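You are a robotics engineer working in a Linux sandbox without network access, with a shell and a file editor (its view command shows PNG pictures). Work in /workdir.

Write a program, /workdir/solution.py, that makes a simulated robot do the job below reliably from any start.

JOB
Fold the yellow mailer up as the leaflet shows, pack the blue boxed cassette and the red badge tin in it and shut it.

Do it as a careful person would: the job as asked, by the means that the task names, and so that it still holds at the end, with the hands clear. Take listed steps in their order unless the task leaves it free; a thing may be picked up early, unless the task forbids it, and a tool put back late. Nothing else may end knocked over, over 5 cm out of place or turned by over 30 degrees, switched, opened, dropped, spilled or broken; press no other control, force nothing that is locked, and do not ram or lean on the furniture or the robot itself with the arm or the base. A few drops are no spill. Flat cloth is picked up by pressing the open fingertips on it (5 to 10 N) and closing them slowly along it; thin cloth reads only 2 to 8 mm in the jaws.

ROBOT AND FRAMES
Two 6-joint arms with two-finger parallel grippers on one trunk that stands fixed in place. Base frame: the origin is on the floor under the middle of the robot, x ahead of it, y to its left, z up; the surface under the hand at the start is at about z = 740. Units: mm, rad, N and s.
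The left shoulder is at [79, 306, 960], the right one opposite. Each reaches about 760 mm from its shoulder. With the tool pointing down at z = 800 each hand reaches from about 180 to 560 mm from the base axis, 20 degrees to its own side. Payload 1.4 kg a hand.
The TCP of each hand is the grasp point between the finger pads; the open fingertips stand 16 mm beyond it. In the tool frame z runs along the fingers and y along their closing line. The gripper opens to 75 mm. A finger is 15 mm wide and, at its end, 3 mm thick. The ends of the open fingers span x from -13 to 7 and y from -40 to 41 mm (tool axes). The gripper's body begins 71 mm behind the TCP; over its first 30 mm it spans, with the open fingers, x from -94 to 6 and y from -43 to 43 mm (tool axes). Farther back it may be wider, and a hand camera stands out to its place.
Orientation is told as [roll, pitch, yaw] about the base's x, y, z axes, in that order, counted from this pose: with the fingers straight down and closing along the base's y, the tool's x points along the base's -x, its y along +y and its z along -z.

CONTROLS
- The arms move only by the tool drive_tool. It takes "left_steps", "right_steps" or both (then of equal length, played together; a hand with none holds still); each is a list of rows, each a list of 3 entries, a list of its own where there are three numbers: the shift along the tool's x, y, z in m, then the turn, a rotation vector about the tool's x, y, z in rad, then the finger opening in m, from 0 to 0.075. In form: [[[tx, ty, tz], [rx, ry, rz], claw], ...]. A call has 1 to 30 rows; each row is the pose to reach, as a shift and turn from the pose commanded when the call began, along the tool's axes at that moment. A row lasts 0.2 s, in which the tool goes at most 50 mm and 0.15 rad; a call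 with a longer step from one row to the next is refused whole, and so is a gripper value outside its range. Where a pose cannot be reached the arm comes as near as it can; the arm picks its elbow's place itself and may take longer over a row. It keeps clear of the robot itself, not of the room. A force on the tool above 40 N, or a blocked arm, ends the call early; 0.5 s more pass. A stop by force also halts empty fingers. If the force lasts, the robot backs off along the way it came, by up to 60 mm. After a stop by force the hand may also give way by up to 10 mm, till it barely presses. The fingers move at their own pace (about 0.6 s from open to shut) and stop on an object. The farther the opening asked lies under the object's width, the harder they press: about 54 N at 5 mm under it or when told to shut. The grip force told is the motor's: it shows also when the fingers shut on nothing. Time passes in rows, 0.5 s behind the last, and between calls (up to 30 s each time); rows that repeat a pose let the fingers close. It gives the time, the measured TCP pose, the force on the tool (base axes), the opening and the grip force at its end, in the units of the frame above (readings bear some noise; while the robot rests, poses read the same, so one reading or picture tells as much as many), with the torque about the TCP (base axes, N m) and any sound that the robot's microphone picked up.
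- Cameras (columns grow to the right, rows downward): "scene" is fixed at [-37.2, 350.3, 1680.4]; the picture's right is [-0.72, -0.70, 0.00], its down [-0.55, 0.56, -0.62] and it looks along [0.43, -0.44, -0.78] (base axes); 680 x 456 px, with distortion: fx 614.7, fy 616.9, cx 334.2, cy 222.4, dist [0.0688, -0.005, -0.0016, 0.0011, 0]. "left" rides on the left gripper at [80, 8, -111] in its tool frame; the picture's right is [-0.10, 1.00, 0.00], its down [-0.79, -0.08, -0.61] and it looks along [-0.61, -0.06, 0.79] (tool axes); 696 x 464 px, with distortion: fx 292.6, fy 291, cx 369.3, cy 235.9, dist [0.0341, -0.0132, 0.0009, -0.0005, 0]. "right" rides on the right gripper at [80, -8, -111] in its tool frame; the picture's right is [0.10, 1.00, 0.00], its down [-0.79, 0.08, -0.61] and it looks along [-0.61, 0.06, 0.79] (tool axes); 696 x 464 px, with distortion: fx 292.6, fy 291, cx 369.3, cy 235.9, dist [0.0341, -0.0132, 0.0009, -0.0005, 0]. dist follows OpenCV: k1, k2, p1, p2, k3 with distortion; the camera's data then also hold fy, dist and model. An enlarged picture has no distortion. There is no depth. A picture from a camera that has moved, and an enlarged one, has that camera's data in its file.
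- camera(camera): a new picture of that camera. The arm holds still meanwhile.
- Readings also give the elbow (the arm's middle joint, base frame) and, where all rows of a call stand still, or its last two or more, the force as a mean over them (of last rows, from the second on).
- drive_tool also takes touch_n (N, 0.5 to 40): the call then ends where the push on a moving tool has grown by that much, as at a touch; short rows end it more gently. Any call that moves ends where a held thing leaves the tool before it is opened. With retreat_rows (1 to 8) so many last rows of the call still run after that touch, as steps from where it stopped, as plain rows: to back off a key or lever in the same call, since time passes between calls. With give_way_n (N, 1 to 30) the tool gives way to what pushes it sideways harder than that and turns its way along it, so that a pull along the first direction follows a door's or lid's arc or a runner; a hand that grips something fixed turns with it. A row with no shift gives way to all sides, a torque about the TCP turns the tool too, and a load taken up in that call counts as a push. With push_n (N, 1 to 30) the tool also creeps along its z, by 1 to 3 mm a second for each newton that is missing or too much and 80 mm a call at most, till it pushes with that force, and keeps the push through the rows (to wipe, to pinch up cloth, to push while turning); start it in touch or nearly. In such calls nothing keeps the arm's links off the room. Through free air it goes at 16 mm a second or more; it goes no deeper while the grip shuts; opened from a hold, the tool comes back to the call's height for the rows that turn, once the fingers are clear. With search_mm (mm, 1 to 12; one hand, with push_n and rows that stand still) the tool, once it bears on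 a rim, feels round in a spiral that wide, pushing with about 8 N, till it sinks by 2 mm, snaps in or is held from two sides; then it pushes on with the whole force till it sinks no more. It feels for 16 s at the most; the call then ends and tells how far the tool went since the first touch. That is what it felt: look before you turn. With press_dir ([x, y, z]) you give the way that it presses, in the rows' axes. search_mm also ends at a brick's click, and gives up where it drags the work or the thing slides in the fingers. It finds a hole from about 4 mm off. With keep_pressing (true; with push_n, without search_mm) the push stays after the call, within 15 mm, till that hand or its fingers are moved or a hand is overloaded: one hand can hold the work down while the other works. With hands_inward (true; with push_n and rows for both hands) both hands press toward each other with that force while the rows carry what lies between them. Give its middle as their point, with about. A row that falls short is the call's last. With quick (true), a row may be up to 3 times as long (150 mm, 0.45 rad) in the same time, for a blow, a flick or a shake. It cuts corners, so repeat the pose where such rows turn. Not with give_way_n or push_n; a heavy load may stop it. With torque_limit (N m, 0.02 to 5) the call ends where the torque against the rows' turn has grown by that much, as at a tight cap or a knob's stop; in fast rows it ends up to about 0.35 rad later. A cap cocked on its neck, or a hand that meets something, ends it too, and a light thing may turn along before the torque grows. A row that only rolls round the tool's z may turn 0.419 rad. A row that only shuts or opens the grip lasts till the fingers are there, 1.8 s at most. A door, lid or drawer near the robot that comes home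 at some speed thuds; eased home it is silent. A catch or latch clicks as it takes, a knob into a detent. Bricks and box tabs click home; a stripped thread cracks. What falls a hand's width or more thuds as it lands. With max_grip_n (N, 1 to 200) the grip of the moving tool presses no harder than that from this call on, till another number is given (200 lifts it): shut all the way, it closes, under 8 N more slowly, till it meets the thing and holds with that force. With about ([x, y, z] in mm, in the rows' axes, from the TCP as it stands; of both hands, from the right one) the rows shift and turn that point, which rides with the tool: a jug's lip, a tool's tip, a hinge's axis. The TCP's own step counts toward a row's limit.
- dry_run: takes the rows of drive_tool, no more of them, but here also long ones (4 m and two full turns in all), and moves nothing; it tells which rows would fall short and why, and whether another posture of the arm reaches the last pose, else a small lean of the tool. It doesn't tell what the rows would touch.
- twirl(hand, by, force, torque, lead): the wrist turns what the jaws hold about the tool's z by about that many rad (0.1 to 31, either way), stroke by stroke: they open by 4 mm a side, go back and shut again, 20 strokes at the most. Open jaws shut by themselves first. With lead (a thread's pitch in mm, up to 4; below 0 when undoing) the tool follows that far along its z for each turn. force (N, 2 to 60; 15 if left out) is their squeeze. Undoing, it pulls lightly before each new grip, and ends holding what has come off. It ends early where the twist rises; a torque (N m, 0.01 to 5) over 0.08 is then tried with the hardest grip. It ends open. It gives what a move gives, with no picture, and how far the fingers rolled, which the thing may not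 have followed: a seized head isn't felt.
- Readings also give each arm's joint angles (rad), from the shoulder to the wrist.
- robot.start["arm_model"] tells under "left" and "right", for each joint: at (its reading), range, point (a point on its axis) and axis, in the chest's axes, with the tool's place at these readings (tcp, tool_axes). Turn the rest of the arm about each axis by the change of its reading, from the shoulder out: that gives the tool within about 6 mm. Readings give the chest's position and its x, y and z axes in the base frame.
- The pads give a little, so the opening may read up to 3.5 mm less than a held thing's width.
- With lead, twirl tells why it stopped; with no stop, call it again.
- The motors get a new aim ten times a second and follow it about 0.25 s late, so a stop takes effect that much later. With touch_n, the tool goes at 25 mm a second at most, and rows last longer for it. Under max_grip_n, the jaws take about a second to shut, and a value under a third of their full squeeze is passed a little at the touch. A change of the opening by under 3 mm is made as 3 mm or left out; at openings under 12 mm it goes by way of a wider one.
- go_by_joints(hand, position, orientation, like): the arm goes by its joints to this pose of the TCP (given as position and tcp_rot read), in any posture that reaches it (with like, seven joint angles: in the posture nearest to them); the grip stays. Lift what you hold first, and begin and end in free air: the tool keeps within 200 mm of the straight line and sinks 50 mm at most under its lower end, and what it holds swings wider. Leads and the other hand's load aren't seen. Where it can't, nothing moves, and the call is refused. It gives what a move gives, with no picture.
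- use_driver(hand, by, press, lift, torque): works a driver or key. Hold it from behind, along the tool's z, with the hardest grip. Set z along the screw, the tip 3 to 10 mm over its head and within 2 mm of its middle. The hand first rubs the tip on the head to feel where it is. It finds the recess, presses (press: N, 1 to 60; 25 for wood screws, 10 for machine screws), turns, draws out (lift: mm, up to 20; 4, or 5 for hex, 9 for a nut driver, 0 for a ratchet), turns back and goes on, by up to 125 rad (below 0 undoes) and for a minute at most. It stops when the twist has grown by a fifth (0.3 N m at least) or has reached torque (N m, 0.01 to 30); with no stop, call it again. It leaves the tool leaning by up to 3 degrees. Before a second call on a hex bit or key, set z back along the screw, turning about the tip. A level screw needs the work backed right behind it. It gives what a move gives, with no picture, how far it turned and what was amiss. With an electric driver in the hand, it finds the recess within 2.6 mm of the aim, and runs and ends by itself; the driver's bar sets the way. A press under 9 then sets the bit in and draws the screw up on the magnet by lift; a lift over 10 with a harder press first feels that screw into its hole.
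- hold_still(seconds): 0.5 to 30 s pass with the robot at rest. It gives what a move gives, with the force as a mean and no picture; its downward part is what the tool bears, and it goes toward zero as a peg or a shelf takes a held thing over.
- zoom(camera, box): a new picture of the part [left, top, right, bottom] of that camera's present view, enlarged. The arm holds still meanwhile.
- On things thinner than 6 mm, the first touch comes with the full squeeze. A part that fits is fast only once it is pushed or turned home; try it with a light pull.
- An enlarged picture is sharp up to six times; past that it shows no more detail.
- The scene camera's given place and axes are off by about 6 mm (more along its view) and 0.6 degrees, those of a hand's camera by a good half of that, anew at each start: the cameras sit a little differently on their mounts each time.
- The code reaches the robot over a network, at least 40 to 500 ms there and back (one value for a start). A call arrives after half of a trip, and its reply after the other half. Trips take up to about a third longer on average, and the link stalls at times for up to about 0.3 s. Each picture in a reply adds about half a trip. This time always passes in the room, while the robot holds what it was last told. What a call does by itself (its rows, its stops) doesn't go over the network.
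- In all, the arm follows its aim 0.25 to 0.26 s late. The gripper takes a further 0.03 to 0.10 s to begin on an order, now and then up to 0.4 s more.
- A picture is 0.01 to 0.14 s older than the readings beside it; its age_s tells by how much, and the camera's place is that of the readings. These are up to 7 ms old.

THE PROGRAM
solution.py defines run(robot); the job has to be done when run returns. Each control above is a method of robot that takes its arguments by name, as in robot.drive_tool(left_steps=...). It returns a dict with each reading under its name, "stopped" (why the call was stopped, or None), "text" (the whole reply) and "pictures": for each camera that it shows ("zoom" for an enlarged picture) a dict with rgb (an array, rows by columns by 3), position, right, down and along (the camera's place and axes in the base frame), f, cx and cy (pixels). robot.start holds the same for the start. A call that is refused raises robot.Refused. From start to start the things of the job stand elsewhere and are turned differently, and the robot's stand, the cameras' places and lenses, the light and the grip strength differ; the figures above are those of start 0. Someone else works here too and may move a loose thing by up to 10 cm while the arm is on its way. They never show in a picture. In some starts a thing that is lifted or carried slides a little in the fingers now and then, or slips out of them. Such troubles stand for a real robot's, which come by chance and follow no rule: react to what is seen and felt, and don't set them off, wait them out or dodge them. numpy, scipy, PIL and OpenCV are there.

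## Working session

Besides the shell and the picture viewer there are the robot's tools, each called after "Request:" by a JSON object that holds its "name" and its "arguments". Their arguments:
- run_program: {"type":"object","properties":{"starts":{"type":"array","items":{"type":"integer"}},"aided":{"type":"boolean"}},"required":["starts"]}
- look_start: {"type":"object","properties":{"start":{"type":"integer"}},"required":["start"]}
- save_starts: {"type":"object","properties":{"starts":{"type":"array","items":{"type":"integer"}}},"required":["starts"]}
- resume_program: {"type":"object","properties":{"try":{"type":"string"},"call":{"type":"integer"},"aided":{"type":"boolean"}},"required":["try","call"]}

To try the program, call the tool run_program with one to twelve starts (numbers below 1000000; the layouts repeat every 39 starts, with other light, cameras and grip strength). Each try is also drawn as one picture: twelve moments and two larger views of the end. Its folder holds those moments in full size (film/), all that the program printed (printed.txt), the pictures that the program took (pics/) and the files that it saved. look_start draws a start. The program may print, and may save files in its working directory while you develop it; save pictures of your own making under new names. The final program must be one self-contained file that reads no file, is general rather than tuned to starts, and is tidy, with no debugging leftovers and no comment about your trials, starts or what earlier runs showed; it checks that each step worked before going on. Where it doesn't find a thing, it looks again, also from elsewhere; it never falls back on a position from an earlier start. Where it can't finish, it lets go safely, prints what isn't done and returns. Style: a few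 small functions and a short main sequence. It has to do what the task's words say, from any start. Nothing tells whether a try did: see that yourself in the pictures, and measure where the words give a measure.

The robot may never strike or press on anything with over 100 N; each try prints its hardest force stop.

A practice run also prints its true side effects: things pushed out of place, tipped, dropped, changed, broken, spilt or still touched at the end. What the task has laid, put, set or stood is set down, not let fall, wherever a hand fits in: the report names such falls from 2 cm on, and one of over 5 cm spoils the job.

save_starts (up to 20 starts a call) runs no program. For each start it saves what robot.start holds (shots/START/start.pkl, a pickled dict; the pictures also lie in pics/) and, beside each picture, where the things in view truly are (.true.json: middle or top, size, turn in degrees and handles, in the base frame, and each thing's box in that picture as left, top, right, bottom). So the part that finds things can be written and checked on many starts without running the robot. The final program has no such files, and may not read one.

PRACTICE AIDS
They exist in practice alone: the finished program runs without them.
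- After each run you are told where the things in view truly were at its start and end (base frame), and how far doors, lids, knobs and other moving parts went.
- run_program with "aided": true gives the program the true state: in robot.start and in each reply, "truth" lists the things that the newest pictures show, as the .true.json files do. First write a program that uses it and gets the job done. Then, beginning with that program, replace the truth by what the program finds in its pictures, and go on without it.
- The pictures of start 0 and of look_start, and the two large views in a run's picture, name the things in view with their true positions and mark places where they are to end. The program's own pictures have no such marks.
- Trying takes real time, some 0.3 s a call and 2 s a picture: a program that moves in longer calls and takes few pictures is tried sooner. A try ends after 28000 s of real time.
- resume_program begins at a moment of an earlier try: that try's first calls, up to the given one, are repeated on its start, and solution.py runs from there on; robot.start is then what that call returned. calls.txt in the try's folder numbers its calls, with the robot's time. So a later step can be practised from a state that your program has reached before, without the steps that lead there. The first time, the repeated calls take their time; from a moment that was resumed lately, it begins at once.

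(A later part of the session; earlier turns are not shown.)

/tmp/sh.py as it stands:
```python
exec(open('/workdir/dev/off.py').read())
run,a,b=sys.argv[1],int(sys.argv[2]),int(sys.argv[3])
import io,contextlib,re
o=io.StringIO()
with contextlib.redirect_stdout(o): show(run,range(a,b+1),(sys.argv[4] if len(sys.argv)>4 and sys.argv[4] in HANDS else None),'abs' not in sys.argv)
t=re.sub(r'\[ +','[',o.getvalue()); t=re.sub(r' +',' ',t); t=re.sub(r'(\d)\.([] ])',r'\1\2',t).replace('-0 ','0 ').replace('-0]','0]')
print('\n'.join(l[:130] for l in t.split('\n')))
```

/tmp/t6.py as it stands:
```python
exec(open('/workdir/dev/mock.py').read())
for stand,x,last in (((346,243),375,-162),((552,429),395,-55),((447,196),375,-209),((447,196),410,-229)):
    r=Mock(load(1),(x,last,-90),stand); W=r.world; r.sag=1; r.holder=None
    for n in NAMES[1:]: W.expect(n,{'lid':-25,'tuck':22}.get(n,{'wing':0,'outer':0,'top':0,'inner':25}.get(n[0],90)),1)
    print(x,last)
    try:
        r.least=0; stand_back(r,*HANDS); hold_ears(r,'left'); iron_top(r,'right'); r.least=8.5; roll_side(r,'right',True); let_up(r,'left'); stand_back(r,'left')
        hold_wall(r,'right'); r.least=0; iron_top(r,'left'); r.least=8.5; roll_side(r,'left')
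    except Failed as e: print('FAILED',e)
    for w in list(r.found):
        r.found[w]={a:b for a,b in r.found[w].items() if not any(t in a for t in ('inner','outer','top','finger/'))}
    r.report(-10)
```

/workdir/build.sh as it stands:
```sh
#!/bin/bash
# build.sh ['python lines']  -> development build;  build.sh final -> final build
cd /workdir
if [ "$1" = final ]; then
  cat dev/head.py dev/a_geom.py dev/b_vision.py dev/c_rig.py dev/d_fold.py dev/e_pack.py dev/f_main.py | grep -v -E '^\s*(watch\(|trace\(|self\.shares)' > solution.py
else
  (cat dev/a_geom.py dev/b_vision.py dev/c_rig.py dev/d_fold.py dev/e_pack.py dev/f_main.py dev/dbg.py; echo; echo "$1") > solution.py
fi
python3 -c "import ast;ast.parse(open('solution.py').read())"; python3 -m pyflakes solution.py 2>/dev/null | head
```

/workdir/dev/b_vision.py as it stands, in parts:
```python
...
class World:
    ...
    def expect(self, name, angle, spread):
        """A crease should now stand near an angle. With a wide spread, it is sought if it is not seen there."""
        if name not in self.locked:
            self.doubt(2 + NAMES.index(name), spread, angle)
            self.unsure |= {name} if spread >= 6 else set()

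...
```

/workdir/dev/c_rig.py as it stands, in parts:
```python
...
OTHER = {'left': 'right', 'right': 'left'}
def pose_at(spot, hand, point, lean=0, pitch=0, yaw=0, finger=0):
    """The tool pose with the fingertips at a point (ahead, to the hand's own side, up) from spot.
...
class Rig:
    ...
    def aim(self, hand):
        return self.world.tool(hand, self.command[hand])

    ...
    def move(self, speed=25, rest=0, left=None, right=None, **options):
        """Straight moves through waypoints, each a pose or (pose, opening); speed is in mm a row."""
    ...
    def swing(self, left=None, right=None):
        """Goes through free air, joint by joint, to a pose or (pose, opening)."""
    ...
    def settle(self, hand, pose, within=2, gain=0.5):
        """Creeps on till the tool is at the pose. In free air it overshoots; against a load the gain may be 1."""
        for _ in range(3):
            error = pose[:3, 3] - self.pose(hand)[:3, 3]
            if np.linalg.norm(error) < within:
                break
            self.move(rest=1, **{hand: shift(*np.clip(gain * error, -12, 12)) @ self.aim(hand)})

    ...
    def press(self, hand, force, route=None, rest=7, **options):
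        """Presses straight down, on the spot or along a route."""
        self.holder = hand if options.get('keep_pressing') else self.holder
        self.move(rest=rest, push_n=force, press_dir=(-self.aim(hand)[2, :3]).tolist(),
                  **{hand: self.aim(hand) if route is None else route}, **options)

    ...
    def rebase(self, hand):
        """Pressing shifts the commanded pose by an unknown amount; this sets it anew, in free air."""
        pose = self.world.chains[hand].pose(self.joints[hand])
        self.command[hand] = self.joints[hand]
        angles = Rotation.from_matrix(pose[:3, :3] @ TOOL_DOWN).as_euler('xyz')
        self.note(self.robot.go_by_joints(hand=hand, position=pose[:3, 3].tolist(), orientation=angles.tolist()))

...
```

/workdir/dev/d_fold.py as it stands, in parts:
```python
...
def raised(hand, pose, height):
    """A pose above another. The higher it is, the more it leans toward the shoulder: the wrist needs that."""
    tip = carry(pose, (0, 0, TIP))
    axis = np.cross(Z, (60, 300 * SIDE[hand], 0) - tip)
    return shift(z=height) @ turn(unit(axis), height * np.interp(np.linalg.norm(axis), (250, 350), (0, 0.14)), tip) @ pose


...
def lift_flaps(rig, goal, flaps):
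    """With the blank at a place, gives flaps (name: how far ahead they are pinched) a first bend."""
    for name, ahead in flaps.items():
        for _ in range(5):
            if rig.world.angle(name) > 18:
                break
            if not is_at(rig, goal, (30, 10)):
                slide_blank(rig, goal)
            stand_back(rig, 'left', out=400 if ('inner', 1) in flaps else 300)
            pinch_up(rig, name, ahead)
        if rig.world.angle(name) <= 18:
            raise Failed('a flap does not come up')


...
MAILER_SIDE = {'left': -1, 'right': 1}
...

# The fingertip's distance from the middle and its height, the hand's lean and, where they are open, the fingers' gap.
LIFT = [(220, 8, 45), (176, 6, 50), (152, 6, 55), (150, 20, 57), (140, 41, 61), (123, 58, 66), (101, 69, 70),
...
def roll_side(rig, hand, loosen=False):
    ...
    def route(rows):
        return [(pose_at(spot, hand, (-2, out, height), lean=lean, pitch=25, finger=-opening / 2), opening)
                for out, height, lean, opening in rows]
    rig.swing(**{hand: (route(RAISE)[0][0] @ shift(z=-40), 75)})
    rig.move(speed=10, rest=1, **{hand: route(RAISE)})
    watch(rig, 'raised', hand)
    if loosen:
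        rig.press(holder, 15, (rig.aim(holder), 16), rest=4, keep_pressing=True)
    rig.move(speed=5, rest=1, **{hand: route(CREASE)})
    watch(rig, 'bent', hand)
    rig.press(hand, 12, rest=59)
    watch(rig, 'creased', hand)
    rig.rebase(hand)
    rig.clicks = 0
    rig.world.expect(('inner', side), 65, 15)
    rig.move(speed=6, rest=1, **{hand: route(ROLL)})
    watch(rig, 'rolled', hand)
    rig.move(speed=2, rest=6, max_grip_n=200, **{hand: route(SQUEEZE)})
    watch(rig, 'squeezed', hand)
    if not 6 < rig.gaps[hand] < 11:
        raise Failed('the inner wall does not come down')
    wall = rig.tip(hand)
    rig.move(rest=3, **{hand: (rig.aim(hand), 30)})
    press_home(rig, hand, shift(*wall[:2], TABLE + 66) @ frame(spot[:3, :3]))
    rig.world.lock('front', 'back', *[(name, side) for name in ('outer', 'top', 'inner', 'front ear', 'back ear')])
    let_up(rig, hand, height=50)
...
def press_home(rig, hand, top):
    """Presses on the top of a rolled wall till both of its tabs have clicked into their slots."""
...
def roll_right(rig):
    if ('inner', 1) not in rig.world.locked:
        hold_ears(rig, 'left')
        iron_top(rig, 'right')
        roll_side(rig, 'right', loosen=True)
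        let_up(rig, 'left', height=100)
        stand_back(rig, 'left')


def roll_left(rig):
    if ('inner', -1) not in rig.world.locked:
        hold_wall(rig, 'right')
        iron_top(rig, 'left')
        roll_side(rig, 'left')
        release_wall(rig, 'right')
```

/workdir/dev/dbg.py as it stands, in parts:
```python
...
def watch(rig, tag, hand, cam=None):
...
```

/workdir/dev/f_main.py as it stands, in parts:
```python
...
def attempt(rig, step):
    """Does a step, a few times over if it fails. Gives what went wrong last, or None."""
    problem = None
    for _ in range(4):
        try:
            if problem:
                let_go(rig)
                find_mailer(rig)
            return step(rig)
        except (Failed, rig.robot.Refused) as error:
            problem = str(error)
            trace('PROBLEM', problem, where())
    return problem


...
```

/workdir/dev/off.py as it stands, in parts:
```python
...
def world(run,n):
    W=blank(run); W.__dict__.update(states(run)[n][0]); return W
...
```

```bash
cd /workdir; ./build.sh "RESUME=[('056_start1',368)]; LAST=10; ONCE=True; WATCH=True"
```

```text
(no output)
```

Request:
{"name": "resume_program", "arguments": {"try": "056_start1", "call": 368, "aided": true}}

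```text
start 1: the program ran to its end; ended at 817 s after 79 calls; force stops 0; side effects: tape mailer is still touched; tape mailer right inner is still touched; picture: runs/060_start1/film.png
truly, at the start (base frame, mm): yellow mailer middle [380.0, -99.0, 741.0], turned -87.0 degrees; blue boxed cassette middle [346.0, 243.0, 783.0], turned -89.0 degrees; yellow mailer inside top [384.0, -98.0, 743.0], turned -87.0 degrees; red badge tin middle [313.0, -359.0, 749.0], turned 164.0 degrees; yellow mailer left front ear middle [290.0, 0.0, 741.0], turned to -0.0 degrees (shut 90.0, open 0.0); yellow mailer left wall top middle [371.0, 49.0, 741.0], turned to 0.0 degrees (shut 90.0, open 0.0); yellow mailer left inner wall middle [369.0, 82.0, 741.0], turned to 0.0 degrees (shut 90.0, open 0.0); yellow mailer left outer wall middle [373.0, 15.0, 741.0], turned to -0.0 degrees (shut 90.0, open 0.0); yellow mailer right front ear middle [303.0, -207.0, 741.0], turned to -0.0 degrees (shut 90.0, open 0.0); yellow mailer right outer wall middle [387.0, -213.0, 741.0], turned to -0.0 degrees (shut 90.0, open 0.0); yellow mailer right wall top middle [389.0, -246.0, 741.0], turned to 0.0 degrees (shut 90.0, open 0.0); yellow mailer front wall middle [296.0, -104.0, 741.0], turned to 0.0 degrees (shut 90.0, open 0.0); yellow mailer right inner wall middle [391.0, -280.0, 741.0], turned to 0.0 degrees (shut 90.0, open 0.0); yellow mailer left back ear middle [456.0, 10.0, 741.0], turned to 0.0 degrees (shut 90.0, open 0.0); yellow mailer right back ear middle [469.0, -197.0, 741.0], turned to 0.0 degrees (shut 90.0, open 0.0); cassette stand middle [346.0, 243.0, 750.0], turned -89.0 degrees
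truly, at the end (base frame, mm): yellow mailer middle [417.0, -161.0, 741.0], turned -93.0 degrees; blue boxed cassette middle [346.0, 243.0, 783.0], turned -89.0 degrees; yellow mailer inside top [421.0, -161.0, 743.0], turned -93.0 degrees; yellow mailer right outer wall middle [411.0, -270.0, 758.0], turned to 32.6 degrees (shut 90.0, open 0.0); yellow mailer left outer wall middle [423.0, -47.0, 742.0], turned to 0.3 degrees (shut 90.0, open 0.0); yellow mailer left back ear middle [460.0, -84.0, 776.0], turned to 90.9 degrees (shut 90.0, open 0.0); yellow mailer right back ear middle [453.0, -239.0, 776.0], turned to 98.9 degrees (shut 90.0, open 0.0); yellow mailer right front ear middle [371.0, -236.0, 777.0], turned to 96.7 degrees (shut 90.0, open 0.0); yellow mailer left front ear middle [379.0, -80.0, 777.0], turned to 91.0 degrees (shut 90.0, open 0.0); yellow mailer right inner wall middle [411.0, -286.0, 804.0], turned to 84.8 degrees (shut 90.0, open 0.0); yellow mailer right wall top middle [410.0, -299.0, 776.0], turned to 2.4 degrees (shut 90.0, open 0.0); yellow mailer left wall top middle [424.0, -13.0, 742.0], turned to -0.0 degrees (shut 90.0, open 0.0); yellow mailer left inner wall middle [426.0, 17.0, 754.0], turned to 23.6 degrees (shut 90.0, open 0.0); yellow mailer back wall middle [479.0, -164.0, 771.0], turned to 73.8 degrees (shut 90.0, open 0.0); yellow mailer front wall middle [352.0, -158.0, 770.0], turned to 69.5 degrees (shut 90.0, open 0.0); yellow mailer right lid wing middle [520.0, -261.0, 838.0], turned to 0.0 degrees (shut 90.0, open 0.0)
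truly, parts that move: yellow mailer left front ear turns from 90 (shut) to 0 (open) degrees: -0 at the start, -0 to 92.1 on the way, 91 at the end; yellow mailer left wall top turns from 90 (shut) to 0 (open) degrees: 0 at the start, 0 to 0 on the way, -0 at the end; yellow mailer left inner wall turns from 90 (shut) to 0 (open) degrees: 0 at the start, 0 to 23.6 on the way, 23.6 at the end; yellow mailer left outer wall turns from 90 (shut) to 0 (open) degrees: -0 at the start, -0 to 1.5 on the way, 0.3 at the end; yellow mailer right front ear turns from 90 (shut) to 0 (open) degrees: -0 at the start, -0 to 151.6 on the way, 96.7 at the end; yellow mailer right outer wall turns from 90 (shut) to 0 (open) degrees: -0 at the start, -0 to 90.9 on the way, 32.6 at the end; yellow mailer right wall top turns from 90 (shut) to 0 (open) degrees: 0 at the start, -26.9 to 67.6 on the way, 2.4 at the end; yellow mailer front wall turns from 90 (shut) to 0 (open) degrees: 0 at the start, 0 to 92.7 on the way, 69.5 at the end
hand, shift(*wall[:2], TABLE + 66) @ frame(spot[:3, :3]))
    ~~~~~~~~~~^^^^^^^^^^^^^^^^^^^^^^^^^^^^^^^^^^^^^^^^^^^^^^^^^^^^^^^^^^^^^^^
  File "solution.py", line 1224, in press_home
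    raise Failed('the tabs do not click into their slots')
<run_path>.Failed: the tabs do not click into their slots
```

```bash
cd /workdir; ./lg 060:1 . 200 | head -n 40
```

```text
resumed 056_start1 368 STEP 0.6
[368] STEP rolling the right wall t=672.4
[385] nipped l tips [2 79 6 2 81 6] lead [-8 -1 -11] F [-4 2 17] gap 2.6 front=93 back=93
[386] look r [84] 0s box [391 -165 -93] err [-7 8 1] front 93/93 back 92/93
[393] wedged r tips [-10 -153 4 -10 -153 4] lead [-2 1 2] F [-3 -1 3] gap 0.0 outR=5 innR=46
[395] half r tips [-10 -125 51 -10 -125 51] lead [-2 2 7] F [4 -5 -6] gap 0.0 outR=53 innR=40
[397] up r tips [-13 -66 81 -13 -66 81] lead [1 -2 -4] F [3 -5 -2] gap 0.0 outR=91 topR=8 innR=59
[399] down r tips [-9 -48 67 -9 -48 67] lead [-3 -10 10] F [-10 -3 20] gap 0.0 feR=98 outR=91 topR=48 innR=45
[401] wiped r tips [-4 -30 67 -4 -30 67] lead [-8 -5 10] F [-1 -13 24] gap 0.0 feR=105 beR=106 outR=91 topR=60 innR=25
[404] ironed r tips [-4 -14 61 -4 -14 61] lead [-8 -16 7] F [1 -22 28] gap 0.0 lid=-38 winR=11 outR=90 topR=68 innR=26
[407] left r tips [-2 -105 53 -2 -105 53] lead [0 1 1] F [-3 1 2] gap 0.0 feR=89 beR=88 outR=32 topR=62 innR=57
[410] raised r tips [-5 -102 35 -4 -58 75] lead [3 8 9] F [-5 3 1] gap 59.5 feR=89 beR=88 topR=-8 innR=115
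[413] bent r tips [-0 -91 23 0 -55 61] lead [-2 2 -9] F [-12 -19 28] gap 52.8 front=86 beR=90 topR=-26 innR=144
[416] creased r tips [4 -91 24 3 -54 61] lead [-5 2 -9] F [-6 -8 14] gap 52.5 front=88 feR=120 beR=121 topR=-27 innR=146
[420] rolled r tips [1 -82 2 0 -49 4] lead [-2 -3 -3] F [-6 -4 10] gap 33.0 front=74 back=74 feR=152 beR=151 outR=75 topR=23 innR=139
[422] squeezed r tips [1 -78 1 1 -70 1] lead [-3 -6 -3] F [-2 2 8] gap 8.0 front=70 back=74 feR=136 beR=103 outR=84 innR=149
[430] pressed 0 r tips [4 -73 7 4 -73 7] lead [-1 0 63] F [0 1 4] gap 0.0 front=71 back=74 feR=123 outR=32 innR=148
[438] pressed 0 r tips [-23 -78 14 -23 -78 14] lead [-1 3 57] F [-1 -0 4] gap 0.0 front=67 back=74 feR=137 outR=33 topR=3 innR=86
[445] pressed 0 r tips [26 -74 7 26 -74 7] lead [-3 1 63] F [-0 1 4] gap 0.0 front=69 back=74 beR=101 outR=28 topR=3 innR=92
hand, shift(*wall[:2], TABLE + 66) @ frame(spot[:3, :3]))
 ~~~~~~~~~~^^^^^^^^^^^^^^^^^^^^^^^^^^^^^^^^^^^^^^^^^^^^^^^^^^^^^^^^^^^^^^^
 File "solution.py", line 1224, in press_home
 raise Failed('the tabs do not click into their slots')
<run_path>.Failed: the tabs do not click into their slots
```

```bash
cd /workdir; python3 /tmp/sh.py 060:1 396 414 right; grep -n -A3 -E "^40[3-7]" runs/060_start1/calls.txt | cut -c1-200 | head -n 20; ls runs/060_start1/pics | head -n 30
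```

```text
396 r tips [-13 -66 81 -13 -66 81] lead [1 -2 -4] [-1 1 -1] F [3 -5 -2] 
398 r tips [-9 -48 67 -9 -48 67] lead [-3 -10 10] [-10 -4 2] F [-10 -3 20] 22 
400 r tips [-4 -30 67 -4 -30 67] lead [-8 -5 10] [-15 -4 2] F [-1 -13 24] 22 
403 r tips [-4 -14 61 -4 -14 61] lead [-8 -16 7] [-20 -4 1] F [1 -22 28] 22 
405 r tips [-2 -105 54 -2 -105 54] lead [-10 -5 71] [-3 2 0] F [1 -1 -3] 
408 r tips [-21 -172 65 -21 -120 118] lead [2 -3 -2] [-1 0 -1] F [3 -2 -1] 
409 r tips [-5 -102 35 -4 -58 75] lead [3 8 9] [4 0 0] F [-5 3 1] 
411 r tips [-5 -102 36 -4 -58 75] lead [3 8 8] [3 0 0] F [-5 -1 1] 15 
412 r tips [0 -91 23 0 -55 61] lead [-2 2 -9] [-1 0 1] F [-12 -19 28] 

403:403 740.0 s drive_tool
404:404 740.3 s camera
405:405 743.0 s drive_tool
406:406 743.9 s go_by_joints
407:407 744.1 s camera
408-408 745.6 s drive_tool
409-409 749.7 s drive_tool
410-410 749.9 s camera
437_left.json
437_left.png
438_right.json
438_right.png
445_right.json
445_right.png
447_right.json
447_right.png
449_right.json
449_right.png
451_right.json
451_right.png
453_right.json
453_right.png
456_right.json
456_right.png
459_right.json
459_right.png
463_right.json
463_right.png
466_right.json
466_right.png
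469_right.json
469_right.png
473_right.json
473_right.png
475_right.json
475_right.png
484_right.json
484_right.png
```

```bash
cd /workdir; python3 - <<'E'
s=open('dev/d_fold.py').read()
a=s.index("# The fingertip's distance from the middle"); b=s.index("    rig.press(hand, 12, rest=59)")
new='''# The inner fingertip's distance from the middle and its height, the hand's lean, and its opening.
LIFT = [(220, 8, 45, 0), (176, 6, 50, 0), (152, 6, 55, 0), (149, 20, 57, 0), (134, 30, 60, 0), (118, 37, 62, 0),
        (102, 44, 64, 0), (85, 47, 65, 0)]
OVER = [(84, 78, 65, 0), (70, 77, 65, 0)]
WIPE = [(60, 75, 60, 0), (54, 72, 52, 0)]
AWAY = [(70, 92, 55, 0), (130, 100, 45, 0), (180, 50, 45, 0)]
CREASE = [(68, 81, 65, 38), (57, 73, 45, 38), (58, 58, 45, 37), (57, 47, 45, 39)]
ROLL = [(55, 32, 30, 34), (53, 16, 14, 33), (52, 0, 2, 33)]
SQUEEZE = [(69, 11, 0, 16), (76, 8, 0, 8.5), (76, -2, 0, 8.5)]


def along_strip(rig, hand, rows, pitch):
    return [(pose_at(rig.spot(), hand, (pitch / 1.5 - 19, out, height), lean=lean, pitch=pitch, finger=-opening / 2), opening)
            for out, height, lean, opening in rows]


def iron_top(rig, hand):
    """Lifts a side strip and wipes over its narrow top, whose outer crease would not bend by itself."""
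    lift, over, wipe, away = (along_strip(rig, hand, rows, 10) for rows in (LIFT, OVER, WIPE, AWAY))
    rig.swing(**{hand: (raised(hand, lift[0][0], 80), 0)})
    rig.move(**{hand: lift[0]})
    rig.settle(hand, lift[0][0])
    for name, angle in (('outer', 45), ('top', 35), ('inner', 40)):
        rig.world.expect((name, MAILER_SIDE[hand]), max(angle, rig.world.angle((name, MAILER_SIDE[hand]))), 15)
    rig.move(speed=8, **{hand: lift[1:]})
    watch(rig, 'up', hand)
    rig.move(speed=8, rest=1, **{hand: over})
    watch(rig, 'over', hand)
    rig.press(hand, 22, wipe, speed=1.5, rest=30)
    watch(rig, 'ironed', hand)
    rig.rebase(hand)
    rig.move(speed=12, **{hand: away})
    watch(rig, 'left', hand)


def roll_side(rig, hand, loosen=False):
    """Rolls a side strip over the ears: the inner finger folds, the outer one backs the wall."""
    spot, side, holder = rig.spot(), MAILER_SIDE[hand], OTHER[hand]
    crease, roll, squeeze = (along_strip(rig, hand, rows, 25) for rows in (CREASE, ROLL, SQUEEZE))
    iron_top(rig, hand)
    rig.move(speed=8, **{hand: along_strip(rig, hand, LIFT[3:], 10) + crease[:2]})
    watch(rig, 'raised', hand)
    if loosen:
        rig.press(holder, 15, (rig.aim(holder), 16), rest=4, keep_pressing=True)
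    rig.move(speed=5, rest=1, **{hand: crease[2:]})
    watch(rig, 'bent', hand)
'''
s=s[:a]+new+s[b:]
s=s.replace("route(ROLL)","roll").replace("route(SQUEEZE)","squeeze")
s=s.replace("        iron_top(rig, 'right')\n","").replace("        iron_top(rig, 'left')\n","")
open('dev/d_fold.py','w').write(s)
E
sed -i "s/iron_top(r,'right'); //; s/iron_top(r,'left'); //" /tmp/t6.py; python3 /tmp/t6.py | head -n 30; ./build.sh "RESUME=[('056_start1',368)]; LAST=10; ONCE=True; WATCH=True"
```

```text
375 -162
hold_ears:349 l:body/lid=3 l:body/wingL=3
hold_ears:346 l:body/lid=-0 l:body/wingL=1
roll_side:410 ARMS hand-hand=117
roll_side:415 ARMS hand-hand=123
press_home:427<roll_side:416 ARMS hand-hand=124
time 190.70000000000002 pics 4
395 -55
hold_ears:349 l:body/lid=3 l:body/wingL=3
hold_ears:346 l:body/lid=-0 l:body/wingL=1
roll_side:408 ARMS hand-hand=123
roll_side:410 ARMS hand-hand=113
roll_side:415 ARMS hand-hand=118
press_home:427<roll_side:416 ARMS hand-hand=120
time 191.3 pics 4
375 -209
hold_ears:349 l:body/lid=3 l:body/wingL=3
hold_ears:346 l:body/lid=-0 l:body/wingL=1
roll_side:410 ARMS hand-hand=122
iron_top:377<roll_side:396 l:body/cassette=-9
time 190.9 pics 4
410 -229
FAILED the left hand cannot reach [ 424. -149.  778.]
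time 4.0 pics 0
```

Request:
{"name": "resume_program", "arguments": {"try": "056_start1", "call": 368, "aided": true}}

```text
start 1: the program ran to its end; ended at 908 s after 108 calls; force stops 0; side effects: none; picture: runs/061_start1/film.png
truly, at the start (base frame, mm): yellow mailer middle [380.0, -99.0, 741.0], turned -87.0 degrees; blue boxed cassette middle [346.0, 243.0, 783.0], turned -89.0 degrees; yellow mailer inside top [384.0, -98.0, 743.0], turned -87.0 degrees; red badge tin middle [313.0, -359.0, 749.0], turned 164.0 degrees; yellow mailer left front ear middle [290.0, 0.0, 741.0], turned to -0.0 degrees (shut 90.0, open 0.0); yellow mailer left wall top middle [371.0, 49.0, 741.0], turned to 0.0 degrees (shut 90.0, open 0.0); yellow mailer left inner wall middle [369.0, 82.0, 741.0], turned to 0.0 degrees (shut 90.0, open 0.0); yellow mailer left outer wall middle [373.0, 15.0, 741.0], turned to -0.0 degrees (shut 90.0, open 0.0); yellow mailer right front ear middle [303.0, -207.0, 741.0], turned to -0.0 degrees (shut 90.0, open 0.0); yellow mailer right outer wall middle [387.0, -213.0, 741.0], turned to -0.0 degrees (shut 90.0, open 0.0); yellow mailer right wall top middle [389.0, -246.0, 741.0], turned to 0.0 degrees (shut 90.0, open 0.0); yellow mailer front wall middle [296.0, -104.0, 741.0], turned to 0.0 degrees (shut 90.0, open 0.0); yellow mailer right inner wall middle [391.0, -280.0, 741.0], turned to 0.0 degrees (shut 90.0, open 0.0); yellow mailer left back ear middle [456.0, 10.0, 741.0], turned to 0.0 degrees (shut 90.0, open 0.0); yellow mailer right back ear middle [469.0, -197.0, 741.0], turned to 0.0 degrees (shut 90.0, open 0.0); cassette stand middle [346.0, 243.0, 750.0], turned -89.0 degrees
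truly, at the end (base frame, mm): yellow mailer middle [417.0, -172.0, 741.0], turned -96.0 degrees; blue boxed cassette middle [346.0, 243.0, 783.0], turned -89.0 degrees; yellow mailer inside top [421.0, -172.0, 743.0], turned -96.0 degrees; red badge tin middle [315.0, -435.0, 749.0], turned 164.0 degrees; yellow mailer right lid wing middle [489.0, -274.0, 848.0], turned to -1.3 degrees (shut 90.0, open 0.0); yellow mailer right wall top middle [409.0, -251.0, 803.0], turned to 80.2 degrees (shut 90.0, open 0.0); yellow mailer left wall top middle [426.0, -92.0, 803.0], turned to 85.4 degrees (shut 90.0, open 0.0); yellow mailer right outer wall middle [409.0, -255.0, 772.0], turned to 89.6 degrees (shut 90.0, open 0.0); yellow mailer right inner wall middle [409.0, -247.0, 774.0], turned to 99.0 degrees (shut 90.0, open 0.0); yellow mailer left outer wall middle [426.0, -88.0, 772.0], turned to 89.6 degrees (shut 90.0, open 0.0); yellow mailer left lid wing middle [509.0, -86.0, 848.0], turned to 0.0 degrees (shut 90.0, open 0.0); yellow mailer left inner wall middle [426.0, -95.0, 773.0], turned to 94.9 degrees (shut 90.0, open 0.0); yellow mailer right back ear middle [439.0, -254.0, 771.0], turned to 89.8 degrees (shut 90.0, open 0.0); yellow mailer left back ear middle [457.0, -95.0, 771.0], turned to 89.5 degrees (shut 90.0, open 0.0); yellow mailer lid middle [499.0, -180.0, 848.0], turned to -29.5 degrees (shut 90.0, open 0.0); yellow mailer front wall middle [363.0, -166.0, 772.0], turned to 89.0 degrees (shut 90.0, open 0.0)
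truly, parts that move: yellow mailer left front ear turns from 90 (shut) to 0 (open) degrees: -0 at the start, -0 to 96.6 on the way, 89.5 at the end; yellow mailer left wall top turns from 90 (shut) to 0 (open) degrees: 0 at the start, 0 to 98.1 on the way, 85.4 at the end; yellow mailer left inner wall turns from 90 (shut) to 0 (open) degrees: 0 at the start, 0 to 109.5 on the way, 94.9 at the end; yellow mailer left outer wall turns from 90 (shut) to 0 (open) degrees: -0 at the start, -0 to 90.7 on the way, 89.6 at the end; yellow mailer right front ear turns from 90 (shut) to 0 (open) degrees: -0 at the start, -0 to 98.5 on the way, 89.8 at the end; yellow mailer right outer wall turns from 90 (shut) to 0 (open) degrees: -0 at the start, -0 to 90.8 on the way, 89.6 at the end; yellow mailer right wall top turns from 90 (shut) to 0 (open) degrees: 0 at the start, -0.1 to 83 on the way, 80.2 at the end; yellow mailer front wall turns from 90 (shut) to 0 (open) degrees: 0 at the start, 0 to 92.7 on the way, 89 at the end
DONE 908.0
```

```bash
cd /workdir; mkdir -p bak/dev_061; cp dev/*.py bak/dev_061/
./lg 061:1 . 180 | head -n 40
```

```text
resumed 056_start1 368 STEP 0.6
[368] STEP rolling the right wall t=672.4
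[385] nipped l tips [2 79 7 2 81 7] lead [-9 -1 -12] F [-4 2 16] gap 2.6 front=93 back=93
[386] look r [85] 0s box [391 -165 -93] err [-8 8 1] front 93/93 back 92/93
[393] up r tips [-11 -86 43 -11 -86 43] lead [-1 1 4] F [2 -8 -4] gap 0.0 outR=91 topR=1
[395] over r tips [-10 -75 73 -10 -75 73] lead [-3 5 3] F [2 -14 -2] gap 0.0 beR=101 outR=91 topR=13
[398] ironed r tips [-9 -37 57 -9 -37 57] lead [-3 -17 15] F [-6 -14 29] gap 0.0 winR=-5 outR=90 topR=66 innR=34 feL=92
[401] left r tips [-11 -179 52 -11 -179 52] lead [-2 -1 -2] F [-3 6 2] gap 0.0 outR=52 feL=93 beL=93
[403] raised r tips [-0 -82 49 -1 -56 76] lead [-2 -2 -3] F [1 -2 -3] gap 37.8 outR=85 topR=41 innR=44 feL=93 beL=93
[406] bent r tips [-3 -81 24 -3 -55 52] lead [1 -2 -5] F [-1 -0 5] gap 37.8 front=86 outR=86 topR=62 innR=71
[409] creased r tips [-1 -78 12 -2 -51 43] lead [-1 -6 6] F [-12 -7 26] gap 41.3 front=86 feR=89 beR=89 outR=86 topR=75 innR=63
[413] rolled r tips [0 -78 2 -0 -47 4] lead [-2 -6 -3] F [-5 -2 8] gap 31.4 front=86 feR=89 beR=89 outR=88 topR=80 innR=79
[415] squeezed r tips [-1 -81 3 -1 -72 3] lead [-1 -3 -5] F [-6 -0 22] gap 9.0 front=86 feR=90 beR=90 outR=90 topR=72 innR=108
 [422] | heard: click, click
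[423] pressed 2 r tips [-2 -77 64 -2 -77 64] lead [4 2 7] F [-8 -2 25] gap 0.0 front=88 feR=90 beR=90 outR=90 topR=83 innR=97
[427] look r [80, 81] 1s box [401 -162 -95] err [-4 4 0] topR 90/82! innR 90/97!
[430] STEP rolling the left wall t=799.5
[436] look l [84] 0s box [399 -161 -94] err [-6 5 1] topR 90/82! innR 91/98!
[441] up l tips [-14 87 44 -14 87 44] lead [1 -2 3] F [-2 5 4] gap 0.0 topR=82 innR=98 outL=77 topL=1 innL=26
[443] over l tips [-13 71 79 -13 71 79] lead [1 -1 -2] F [-5 4 4] gap 0.0 topR=82 innR=98 outL=90 topL=2 innL=26
[446] ironed l tips [-12 38 51 -12 38 51] lead [0 16 21] F [-2 14 27] gap 0.0 topR=82 innR=98 feL=97 beL=97 outL=91 topL=98 innL=26
[449] left l tips [-13 181 50 -13 181 50] lead [0 -1 -0] F [-0 -0 3] gap 0.0 topR=82 innR=98 outL=52 topL=58 innL=26
[451] raised l tips [-1 56 74 -1 82 46] lead [-1 1 -0] F [1 1 -4] gap 38.1 topR=82 innR=98 outL=81 topL=64 innL=26
[453] bent l tips [0 53 56 0 81 27] lead [-3 4 -8] F [-0 4 9] gap 40.3 topR=82 innR=98 outL=79 innL=85
[456] creased l tips [1 47 44 3 74 14] lead [-4 11 4] F [-1 8 17] gap 40.6 topR=82 innR=98 outL=85 topL=50 innL=89
[459] rolled l tips [3 43 7 3 76 5] lead [-6 9 -7] F [-2 5 6] gap 33.3 topR=82 innR=99 outL=88 topL=77 innL=80
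[461] squeezed l tips [2 71 6 2 80 6] lead [-4 5 -8] F [-0 0 10] gap 9.0 topR=81 innR=99 outL=90 topL=71 innL=110
 [467] | heard: click, click
[468] pressed 2 l tips [2 77 66 2 77 66] lead [-1 -3 3] F [-5 3 22] gap 0.0 topR=81 innR=99 outL=90 topL=85 innL=95
[472] look l [87] 0s box [409 -167 -95] err [-8 5 1] topR 91/81! innR 91/99!
DONE 908.0
```

```bash
cd /workdir; python3 - <<'E'
s=open('dev/d_fold.py').read()
s=s.replace("(102, 44, 64, 0), (85, 47, 65, 0)]","(102, 44, 64, 0), (84, 47, 65, 0)]")
s=s.replace("WIPE = [(60, 75, 60, 0), (54, 72, 52, 0)]","WIPE = [(60, 75, 60, 0), (54, 68, 44, 0)]")
s=s.replace("CREASE = [(68, 81, 65, 38), (57, 73, 45, 38), (58, 58, 45, 37), (57, 47, 45, 39)]","CREASE = [(65, 81, 65, 38), (51, 73, 45, 38), (51, 58, 45, 37), (52, 47, 45, 39)]")
s=s.replace("ROLL = [(55, 32, 30, 34), (53, 16, 14, 33), (52, 0, 2, 33)]","ROLL = [(51, 32, 30, 34), (51, 16, 14, 33), (51, 0, 2, 33)]")
s=s.replace("    rig.press(hand, 12, rest=59)","    rig.press(hand, 12, rest=29)")
s=s.replace("    watch(rig, 'up', hand)\n    rig.move(speed=8, rest=1, **{hand: over})\n    watch(rig, 'over', hand)\n","    rig.move(speed=8, rest=1, **{hand: over})\n    watch(rig, 'over', hand)\n")
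s=s.replace("    watch(rig, 'left', hand)\n","").replace("    watch(rig, 'rolled', hand)\n","").replace("    watch(rig, 'creased', hand)\n","")
open('dev/d_fold.py','w').write(s)
s=open('dev/f_main.py').read()
s=s.replace("for _ in range(4):\n        try:","for _ in range(5):\n        try:")
open('dev/f_main.py','w').write(s)
E
cat > dev/head.py <<'E'
"""Folds a roll-end mailer, packs the cassette and the badge tin in it, and shuts it.

A model of the mailer's panels is fitted to the cameras' pictures, together with the errors of the arms and the
cameras. Each step works from that model, checks its result, and is tried again where it failed.
"""
E
./build.sh "WATCH=True"; nproc
```

```text
2
```

Request:
{"name": "run_program", "arguments": {"starts": [0,2,3,4,5,7,10,11,13,15,17,19], "aided": true}}

```text
start 0: the program ran to its end; ended at 1356 s after 691 calls; force stops 6, the hardest at 47 N; side effects: none; picture: runs/062_start0/film.png
truly, at the start (base frame, mm): yellow mailer middle [363.0, -133.0, 741.0], turned -58.0 degrees; blue boxed cassette middle [447.0, 196.0, 783.0], turned -91.0 degrees; yellow mailer inside top [367.0, -130.0, 743.0], turned -58.0 degrees; red badge tin middle [370.0, -445.0, 749.0], turned -152.0 degrees; yellow mailer right front ear middle [347.0, -264.0, 741.0], turned to -0.0 degrees (shut 90.0, open 0.0); yellow mailer right wall top middle [441.0, -258.0, 741.0], turned to 0.0 degrees (shut 90.0, open 0.0); yellow mailer right outer wall middle [423.0, -229.0, 741.0], turned to -0.0 degrees (shut 90.0, open 0.0); yellow mailer right inner wall middle [459.0, -286.0, 741.0], turned to 0.0 degrees (shut 90.0, open 0.0); yellow mailer front wall middle [292.0, -177.0, 741.0], turned to 0.0 degrees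 (shut 90.0, open 0.0); yellow mailer right back ear middle [489.0, -177.0, 741.0], turned to 0.0 degrees (shut 90.0, open 0.0); cassette stand middle [447.0, 196.0, 750.0], turned -91.0 degrees; yellow mailer left front ear middle [238.0, -88.0, 741.0], turned to -0.0 degrees (shut 90.0, open 0.0); yellow mailer back wall middle [435.0, -88.0, 741.0], turned to -0.0 degrees (shut 90.0, open 0.0); yellow mailer left outer wall middle [303.0, -36.0, 741.0], turned to -0.0 degrees (shut 90.0, open 0.0); yellow mailer right lid wing middle [556.0, -124.0, 741.0], turned to 0.0 degrees (shut 90.0, open 0.0); order slip middle [520.0, 680.0, 880.0], its own corners [[415.0, 754.0, 880.0], [415.0, 606.0, 880.0], [625.0, 606.0, 880.0], [625.0, 754.0, 880.0]], 99% lying open
truly, at the end (base frame, mm): yellow mailer middle [410.0, -193.0, 741.0], turned -96.0 degrees; blue boxed cassette middle [447.0, 196.0, 783.0], turned -91.0 degrees; yellow mailer inside top [414.0, -193.0, 743.0], turned -96.0 degrees; red badge tin middle [372.0, -488.0, 749.0], turned -153.0 degrees; yellow mailer left front ear middle [387.0, -111.0, 771.0], turned to 91.7 degrees (shut 90.0, open 0.0); yellow mailer left back ear middle [451.0, -117.0, 772.0], turned to 90.9 degrees (shut 90.0, open 0.0); yellow mailer left outer wall middle [422.0, -80.0, 742.0], turned to 0.3 degrees (shut 90.0, open 0.0); yellow mailer left wall top middle [425.0, -46.0, 742.0], turned to 0.2 degrees (shut 90.0, open 0.0); yellow mailer front wall middle [356.0, -187.0, 772.0], turned to 88.6 degrees (shut 90.0, open 0.0); yellow mailer left lid wing middle [509.0, -108.0, 845.0], turned to -1.2 degrees (shut 90.0, open 0.0); yellow mailer left inner wall middle [428.0, -16.0, 755.0], turned to 26.4 degrees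 (shut 90.0, open 0.0); yellow mailer right inner wall middle [400.0, -289.0, 806.0], turned to 75.4 degrees (shut 90.0, open 0.0); yellow mailer back wall middle [466.0, -199.0, 772.0], turned to 85.8 degrees (shut 90.0, open 0.0); yellow mailer right lid wing middle [489.0, -296.0, 845.0], turned to -0.5 degrees (shut 90.0, open 0.0); yellow mailer right wall top middle [398.0, -316.0, 791.0], turned to 32.9 degrees (shut 90.0, open 0.0); yellow mailer lid middle [499.0, -202.0, 845.0], turned to -31.2 degrees (shut 90.0, open 0.0)
truly, parts that move: yellow mailer right front ear turns from 90 (shut) to 0 (open) degrees: -0 at the start, -30.8 to 160.3 on the way, 90 at the end; yellow mailer right wall top turns from 90 (shut) to 0 (open) degrees: 0 at the start, -0.3 to 61.7 on the way, 32.9 at the end; yellow mailer right outer wall turns from 90 (shut) to 0 (open) degrees: -0 at the start, -0.1 to 91.1 on the way, 48.9 at the end; yellow mailer right inner wall turns from 90 (shut) to 0 (open) degrees: 0 at the start, 0 to 133 on the way, 75.4 at the end; yellow mailer front wall turns from 90 (shut) to 0 (open) degrees: 0 at the start, 0 to 147.7 on the way, 88.6 at the end; yellow mailer right back ear turns from 90 (shut) to 0 (open) degrees: 0 at the start, -64.7 to 160.1 on the way, 92.7 at the end; yellow mailer left front ear turns from 90 (shut) to 0 (open) degrees: -0 at the start, -30.8 to 155.1 on the way, 91.7 at the end; yellow mailer back wall turns from 90 (shut) to 0 (open) degrees: -0 at the start, -0.1 to 151 on the way, 85.8 at the end
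Stopped: the tabs do not click into their slots. Not done: rolling the right wall

start 2: the program ran to its end; ended at 1175 s after 623 calls; force stops 0; side effects: none; picture: runs/062_start2/film.png
truly, at the start (base frame, mm): yellow mailer middle [376.0, 76.0, 741.0], turned -71.0 degrees; blue boxed cassette middle [451.0, 380.0, 783.0], turned -90.0 degrees; yellow mailer inside top [380.0, 77.0, 743.0], turned -71.0 degrees; red badge tin middle [403.0, -278.0, 749.0], turned 153.0 degrees; yellow mailer left front ear middle [264.0, 148.0, 741.0], turned to -0.0 degrees (shut 90.0, open 0.0); yellow mailer left outer wall middle [339.0, 184.0, 741.0], turned to -0.0 degrees (shut 90.0, open 0.0); yellow mailer left wall top middle [329.0, 216.0, 741.0], turned to 0.0 degrees (shut 90.0, open 0.0); yellow mailer left inner wall middle [318.0, 248.0, 741.0], turned to 0.0 degrees (shut 90.0, open 0.0); yellow mailer front wall middle [296.0, 49.0, 741.0], turned to 0.0 degrees (shut 90.0, open 0.0); yellow mailer left back ear middle [422.0, 201.0, 741.0], turned to 0.0 degrees (shut 90.0, open 0.0); yellow mailer right front ear middle [330.0, -49.0, 741.0], turned to -0.0 degrees (shut 90.0, open 0.0); yellow mailer back wall middle [456.0, 103.0, 741.0], turned to -0.0 degrees (shut 90.0, open 0.0); yellow mailer right outer wall middle [412.0, -32.0, 741.0], turned to -0.0 degrees (shut 90.0, open 0.0); yellow mailer right wall top middle [423.0, -64.0, 741.0], turned to 0.0 degrees (shut 90.0, open 0.0); yellow mailer left lid wing middle [505.0, 219.0, 741.0], turned to 0.0 degrees (shut 90.0, open 0.0); yellow mailer right inner wall middle [433.0, -96.0, 741.0], turned to 0.0 degrees (shut 90.0, open 0.0)
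truly, at the end (base frame, mm): yellow mailer middle [381.0, -2.0, 741.0], turned -90.0 degrees; blue boxed cassette middle [395.0, 1.0, 751.0], turned -89.0 degrees; yellow mailer inside top [385.0, -2.0, 743.0], turned -90.0 degrees; red badge tin middle [387.0, -4.0, 769.0], turned -168.0 degrees; yellow mailer left wall top middle [382.0, 78.0, 803.0], turned to 82.4 degrees (shut 90.0, open 0.0); yellow mailer left lid wing middle [443.0, 65.0, 859.0], turned to 100.6 degrees (shut 90.0, open 0.0); yellow mailer left inner wall middle [382.0, 74.0, 773.0], turned to 96.9 degrees (shut 90.0, open 0.0); yellow mailer left outer wall middle [382.0, 81.0, 772.0], turned to 89.6 degrees (shut 90.0, open 0.0); yellow mailer front wall middle [327.0, -2.0, 772.0], turned to 89.5 degrees (shut 90.0, open 0.0); yellow mailer left back ear middle [412.0, 78.0, 771.0], turned to 89.5 degrees (shut 90.0, open 0.0); yellow mailer right wall top middle [381.0, -82.0, 803.0], turned to 86.0 degrees (shut 90.0, open 0.0); yellow mailer lid middle [462.0, -3.0, 848.0], turned to -29.0 degrees (shut 90.0, open 0.0); yellow mailer right lid wing middle [461.0, -97.0, 848.0], turned to -1.3 degrees (shut 90.0, open 0.0); yellow mailer back wall middle [436.0, -3.0, 772.0], turned to 89.6 degrees (shut 90.0, open 0.0); yellow mailer right outer wall middle [381.0, -86.0, 772.0], turned to 89.6 degrees (shut 90.0, open 0.0); yellow mailer right inner wall middle [381.0, -79.0, 773.0], turned to 93.3 degrees (shut 90.0, open 0.0)
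truly, parts that move: yellow mailer left front ear turns from 90 (shut) to 0 (open) degrees: -0 at the start, -22.5 to 155.8 on the way, 89.5 at the end; yellow mailer left outer wall turns from 90 (shut) to 0 (open) degrees: -0 at the start, -0.1 to 90.7 on the way, 89.6 at the end; yellow mailer left wall top turns from 90 (shut) to 0 (open) degrees: 0 at the start, -0.5 to 99 on the way, 82.4 at the end; yellow mailer left inner wall turns from 90 (shut) to 0 (open) degrees: 0 at the start, -0.2 to 107.2 on the way, 96.9 at the end; yellow mailer front wall turns from 90 (shut) to 0 (open) degrees: 0 at the start, 0 to 144.4 on the way, 89.5 at the end; yellow mailer left back ear turns from 90 (shut) to 0 (open) degrees: 0 at the start, -52.9 to 151.7 on the way, 89.5 at the end; yellow mailer right front ear turns from 90 (shut) to 0 (open) degrees: -0 at the start, -22.5 to 162.8 on the way, 89.6 at the end; yellow mailer back wall turns from 90 (shut) to 0 (open) degrees: -0 at the start, -0 to 153.2 on the way, 89.6 at the end
Stopped: the right hand cannot reach [ 471. -168.  855.]. Not done: bending the right wing

start 3: the program ran to its end; ended at 1080 s after 629 calls; force stops 0; side effects: none; picture: runs/062_start3/film.png
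truly, at the start (base frame, mm): yellow mailer middle [367.0, 29.0, 741.0], turned -87.0 degrees; blue boxed cassette middle [410.0, 371.0, 783.0], turned -91.0 degrees; yellow mailer inside top [371.0, 29.0, 743.0], turned -87.0 degrees; red badge tin middle [366.0, -248.0, 749.0], turned -176.0 degrees; yellow mailer right front ear middle [289.0, -79.0, 741.0], turned to -0.0 degrees (shut 90.0, open 0.0); yellow mailer front wall middle [283.0, 25.0, 741.0], turned to 0.0 degrees (shut 90.0, open 0.0); yellow mailer left front ear middle [279.0, 128.0, 741.0], turned to -0.0 degrees (shut 90.0, open 0.0); yellow mailer right outer wall middle [372.0, -85.0, 741.0], turned to -0.0 degrees (shut 90.0, open 0.0); yellow mailer left wall top middle [360.0, 176.0, 741.0], turned to 0.0 degrees (shut 90.0, open 0.0); yellow mailer right wall top middle [374.0, -119.0, 741.0], turned to 0.0 degrees (shut 90.0, open 0.0); yellow mailer left inner wall middle [358.0, 210.0, 741.0], turned to 0.0 degrees (shut 90.0, open 0.0); yellow mailer left outer wall middle [361.0, 143.0, 741.0], turned to -0.0 degrees (shut 90.0, open 0.0); yellow mailer right inner wall middle [376.0, -152.0, 741.0], turned to 0.0 degrees (shut 90.0, open 0.0); yellow mailer left back ear middle [445.0, 136.0, 741.0], turned to 0.0 degrees (shut 90.0, open 0.0); yellow mailer right back ear middle [455.0, -71.0, 741.0], turned to 0.0 degrees (shut 90.0, open 0.0); yellow mailer back wall middle [451.0, 33.0, 741.0], turned to -0.0 degrees (shut 90.0, open 0.0)
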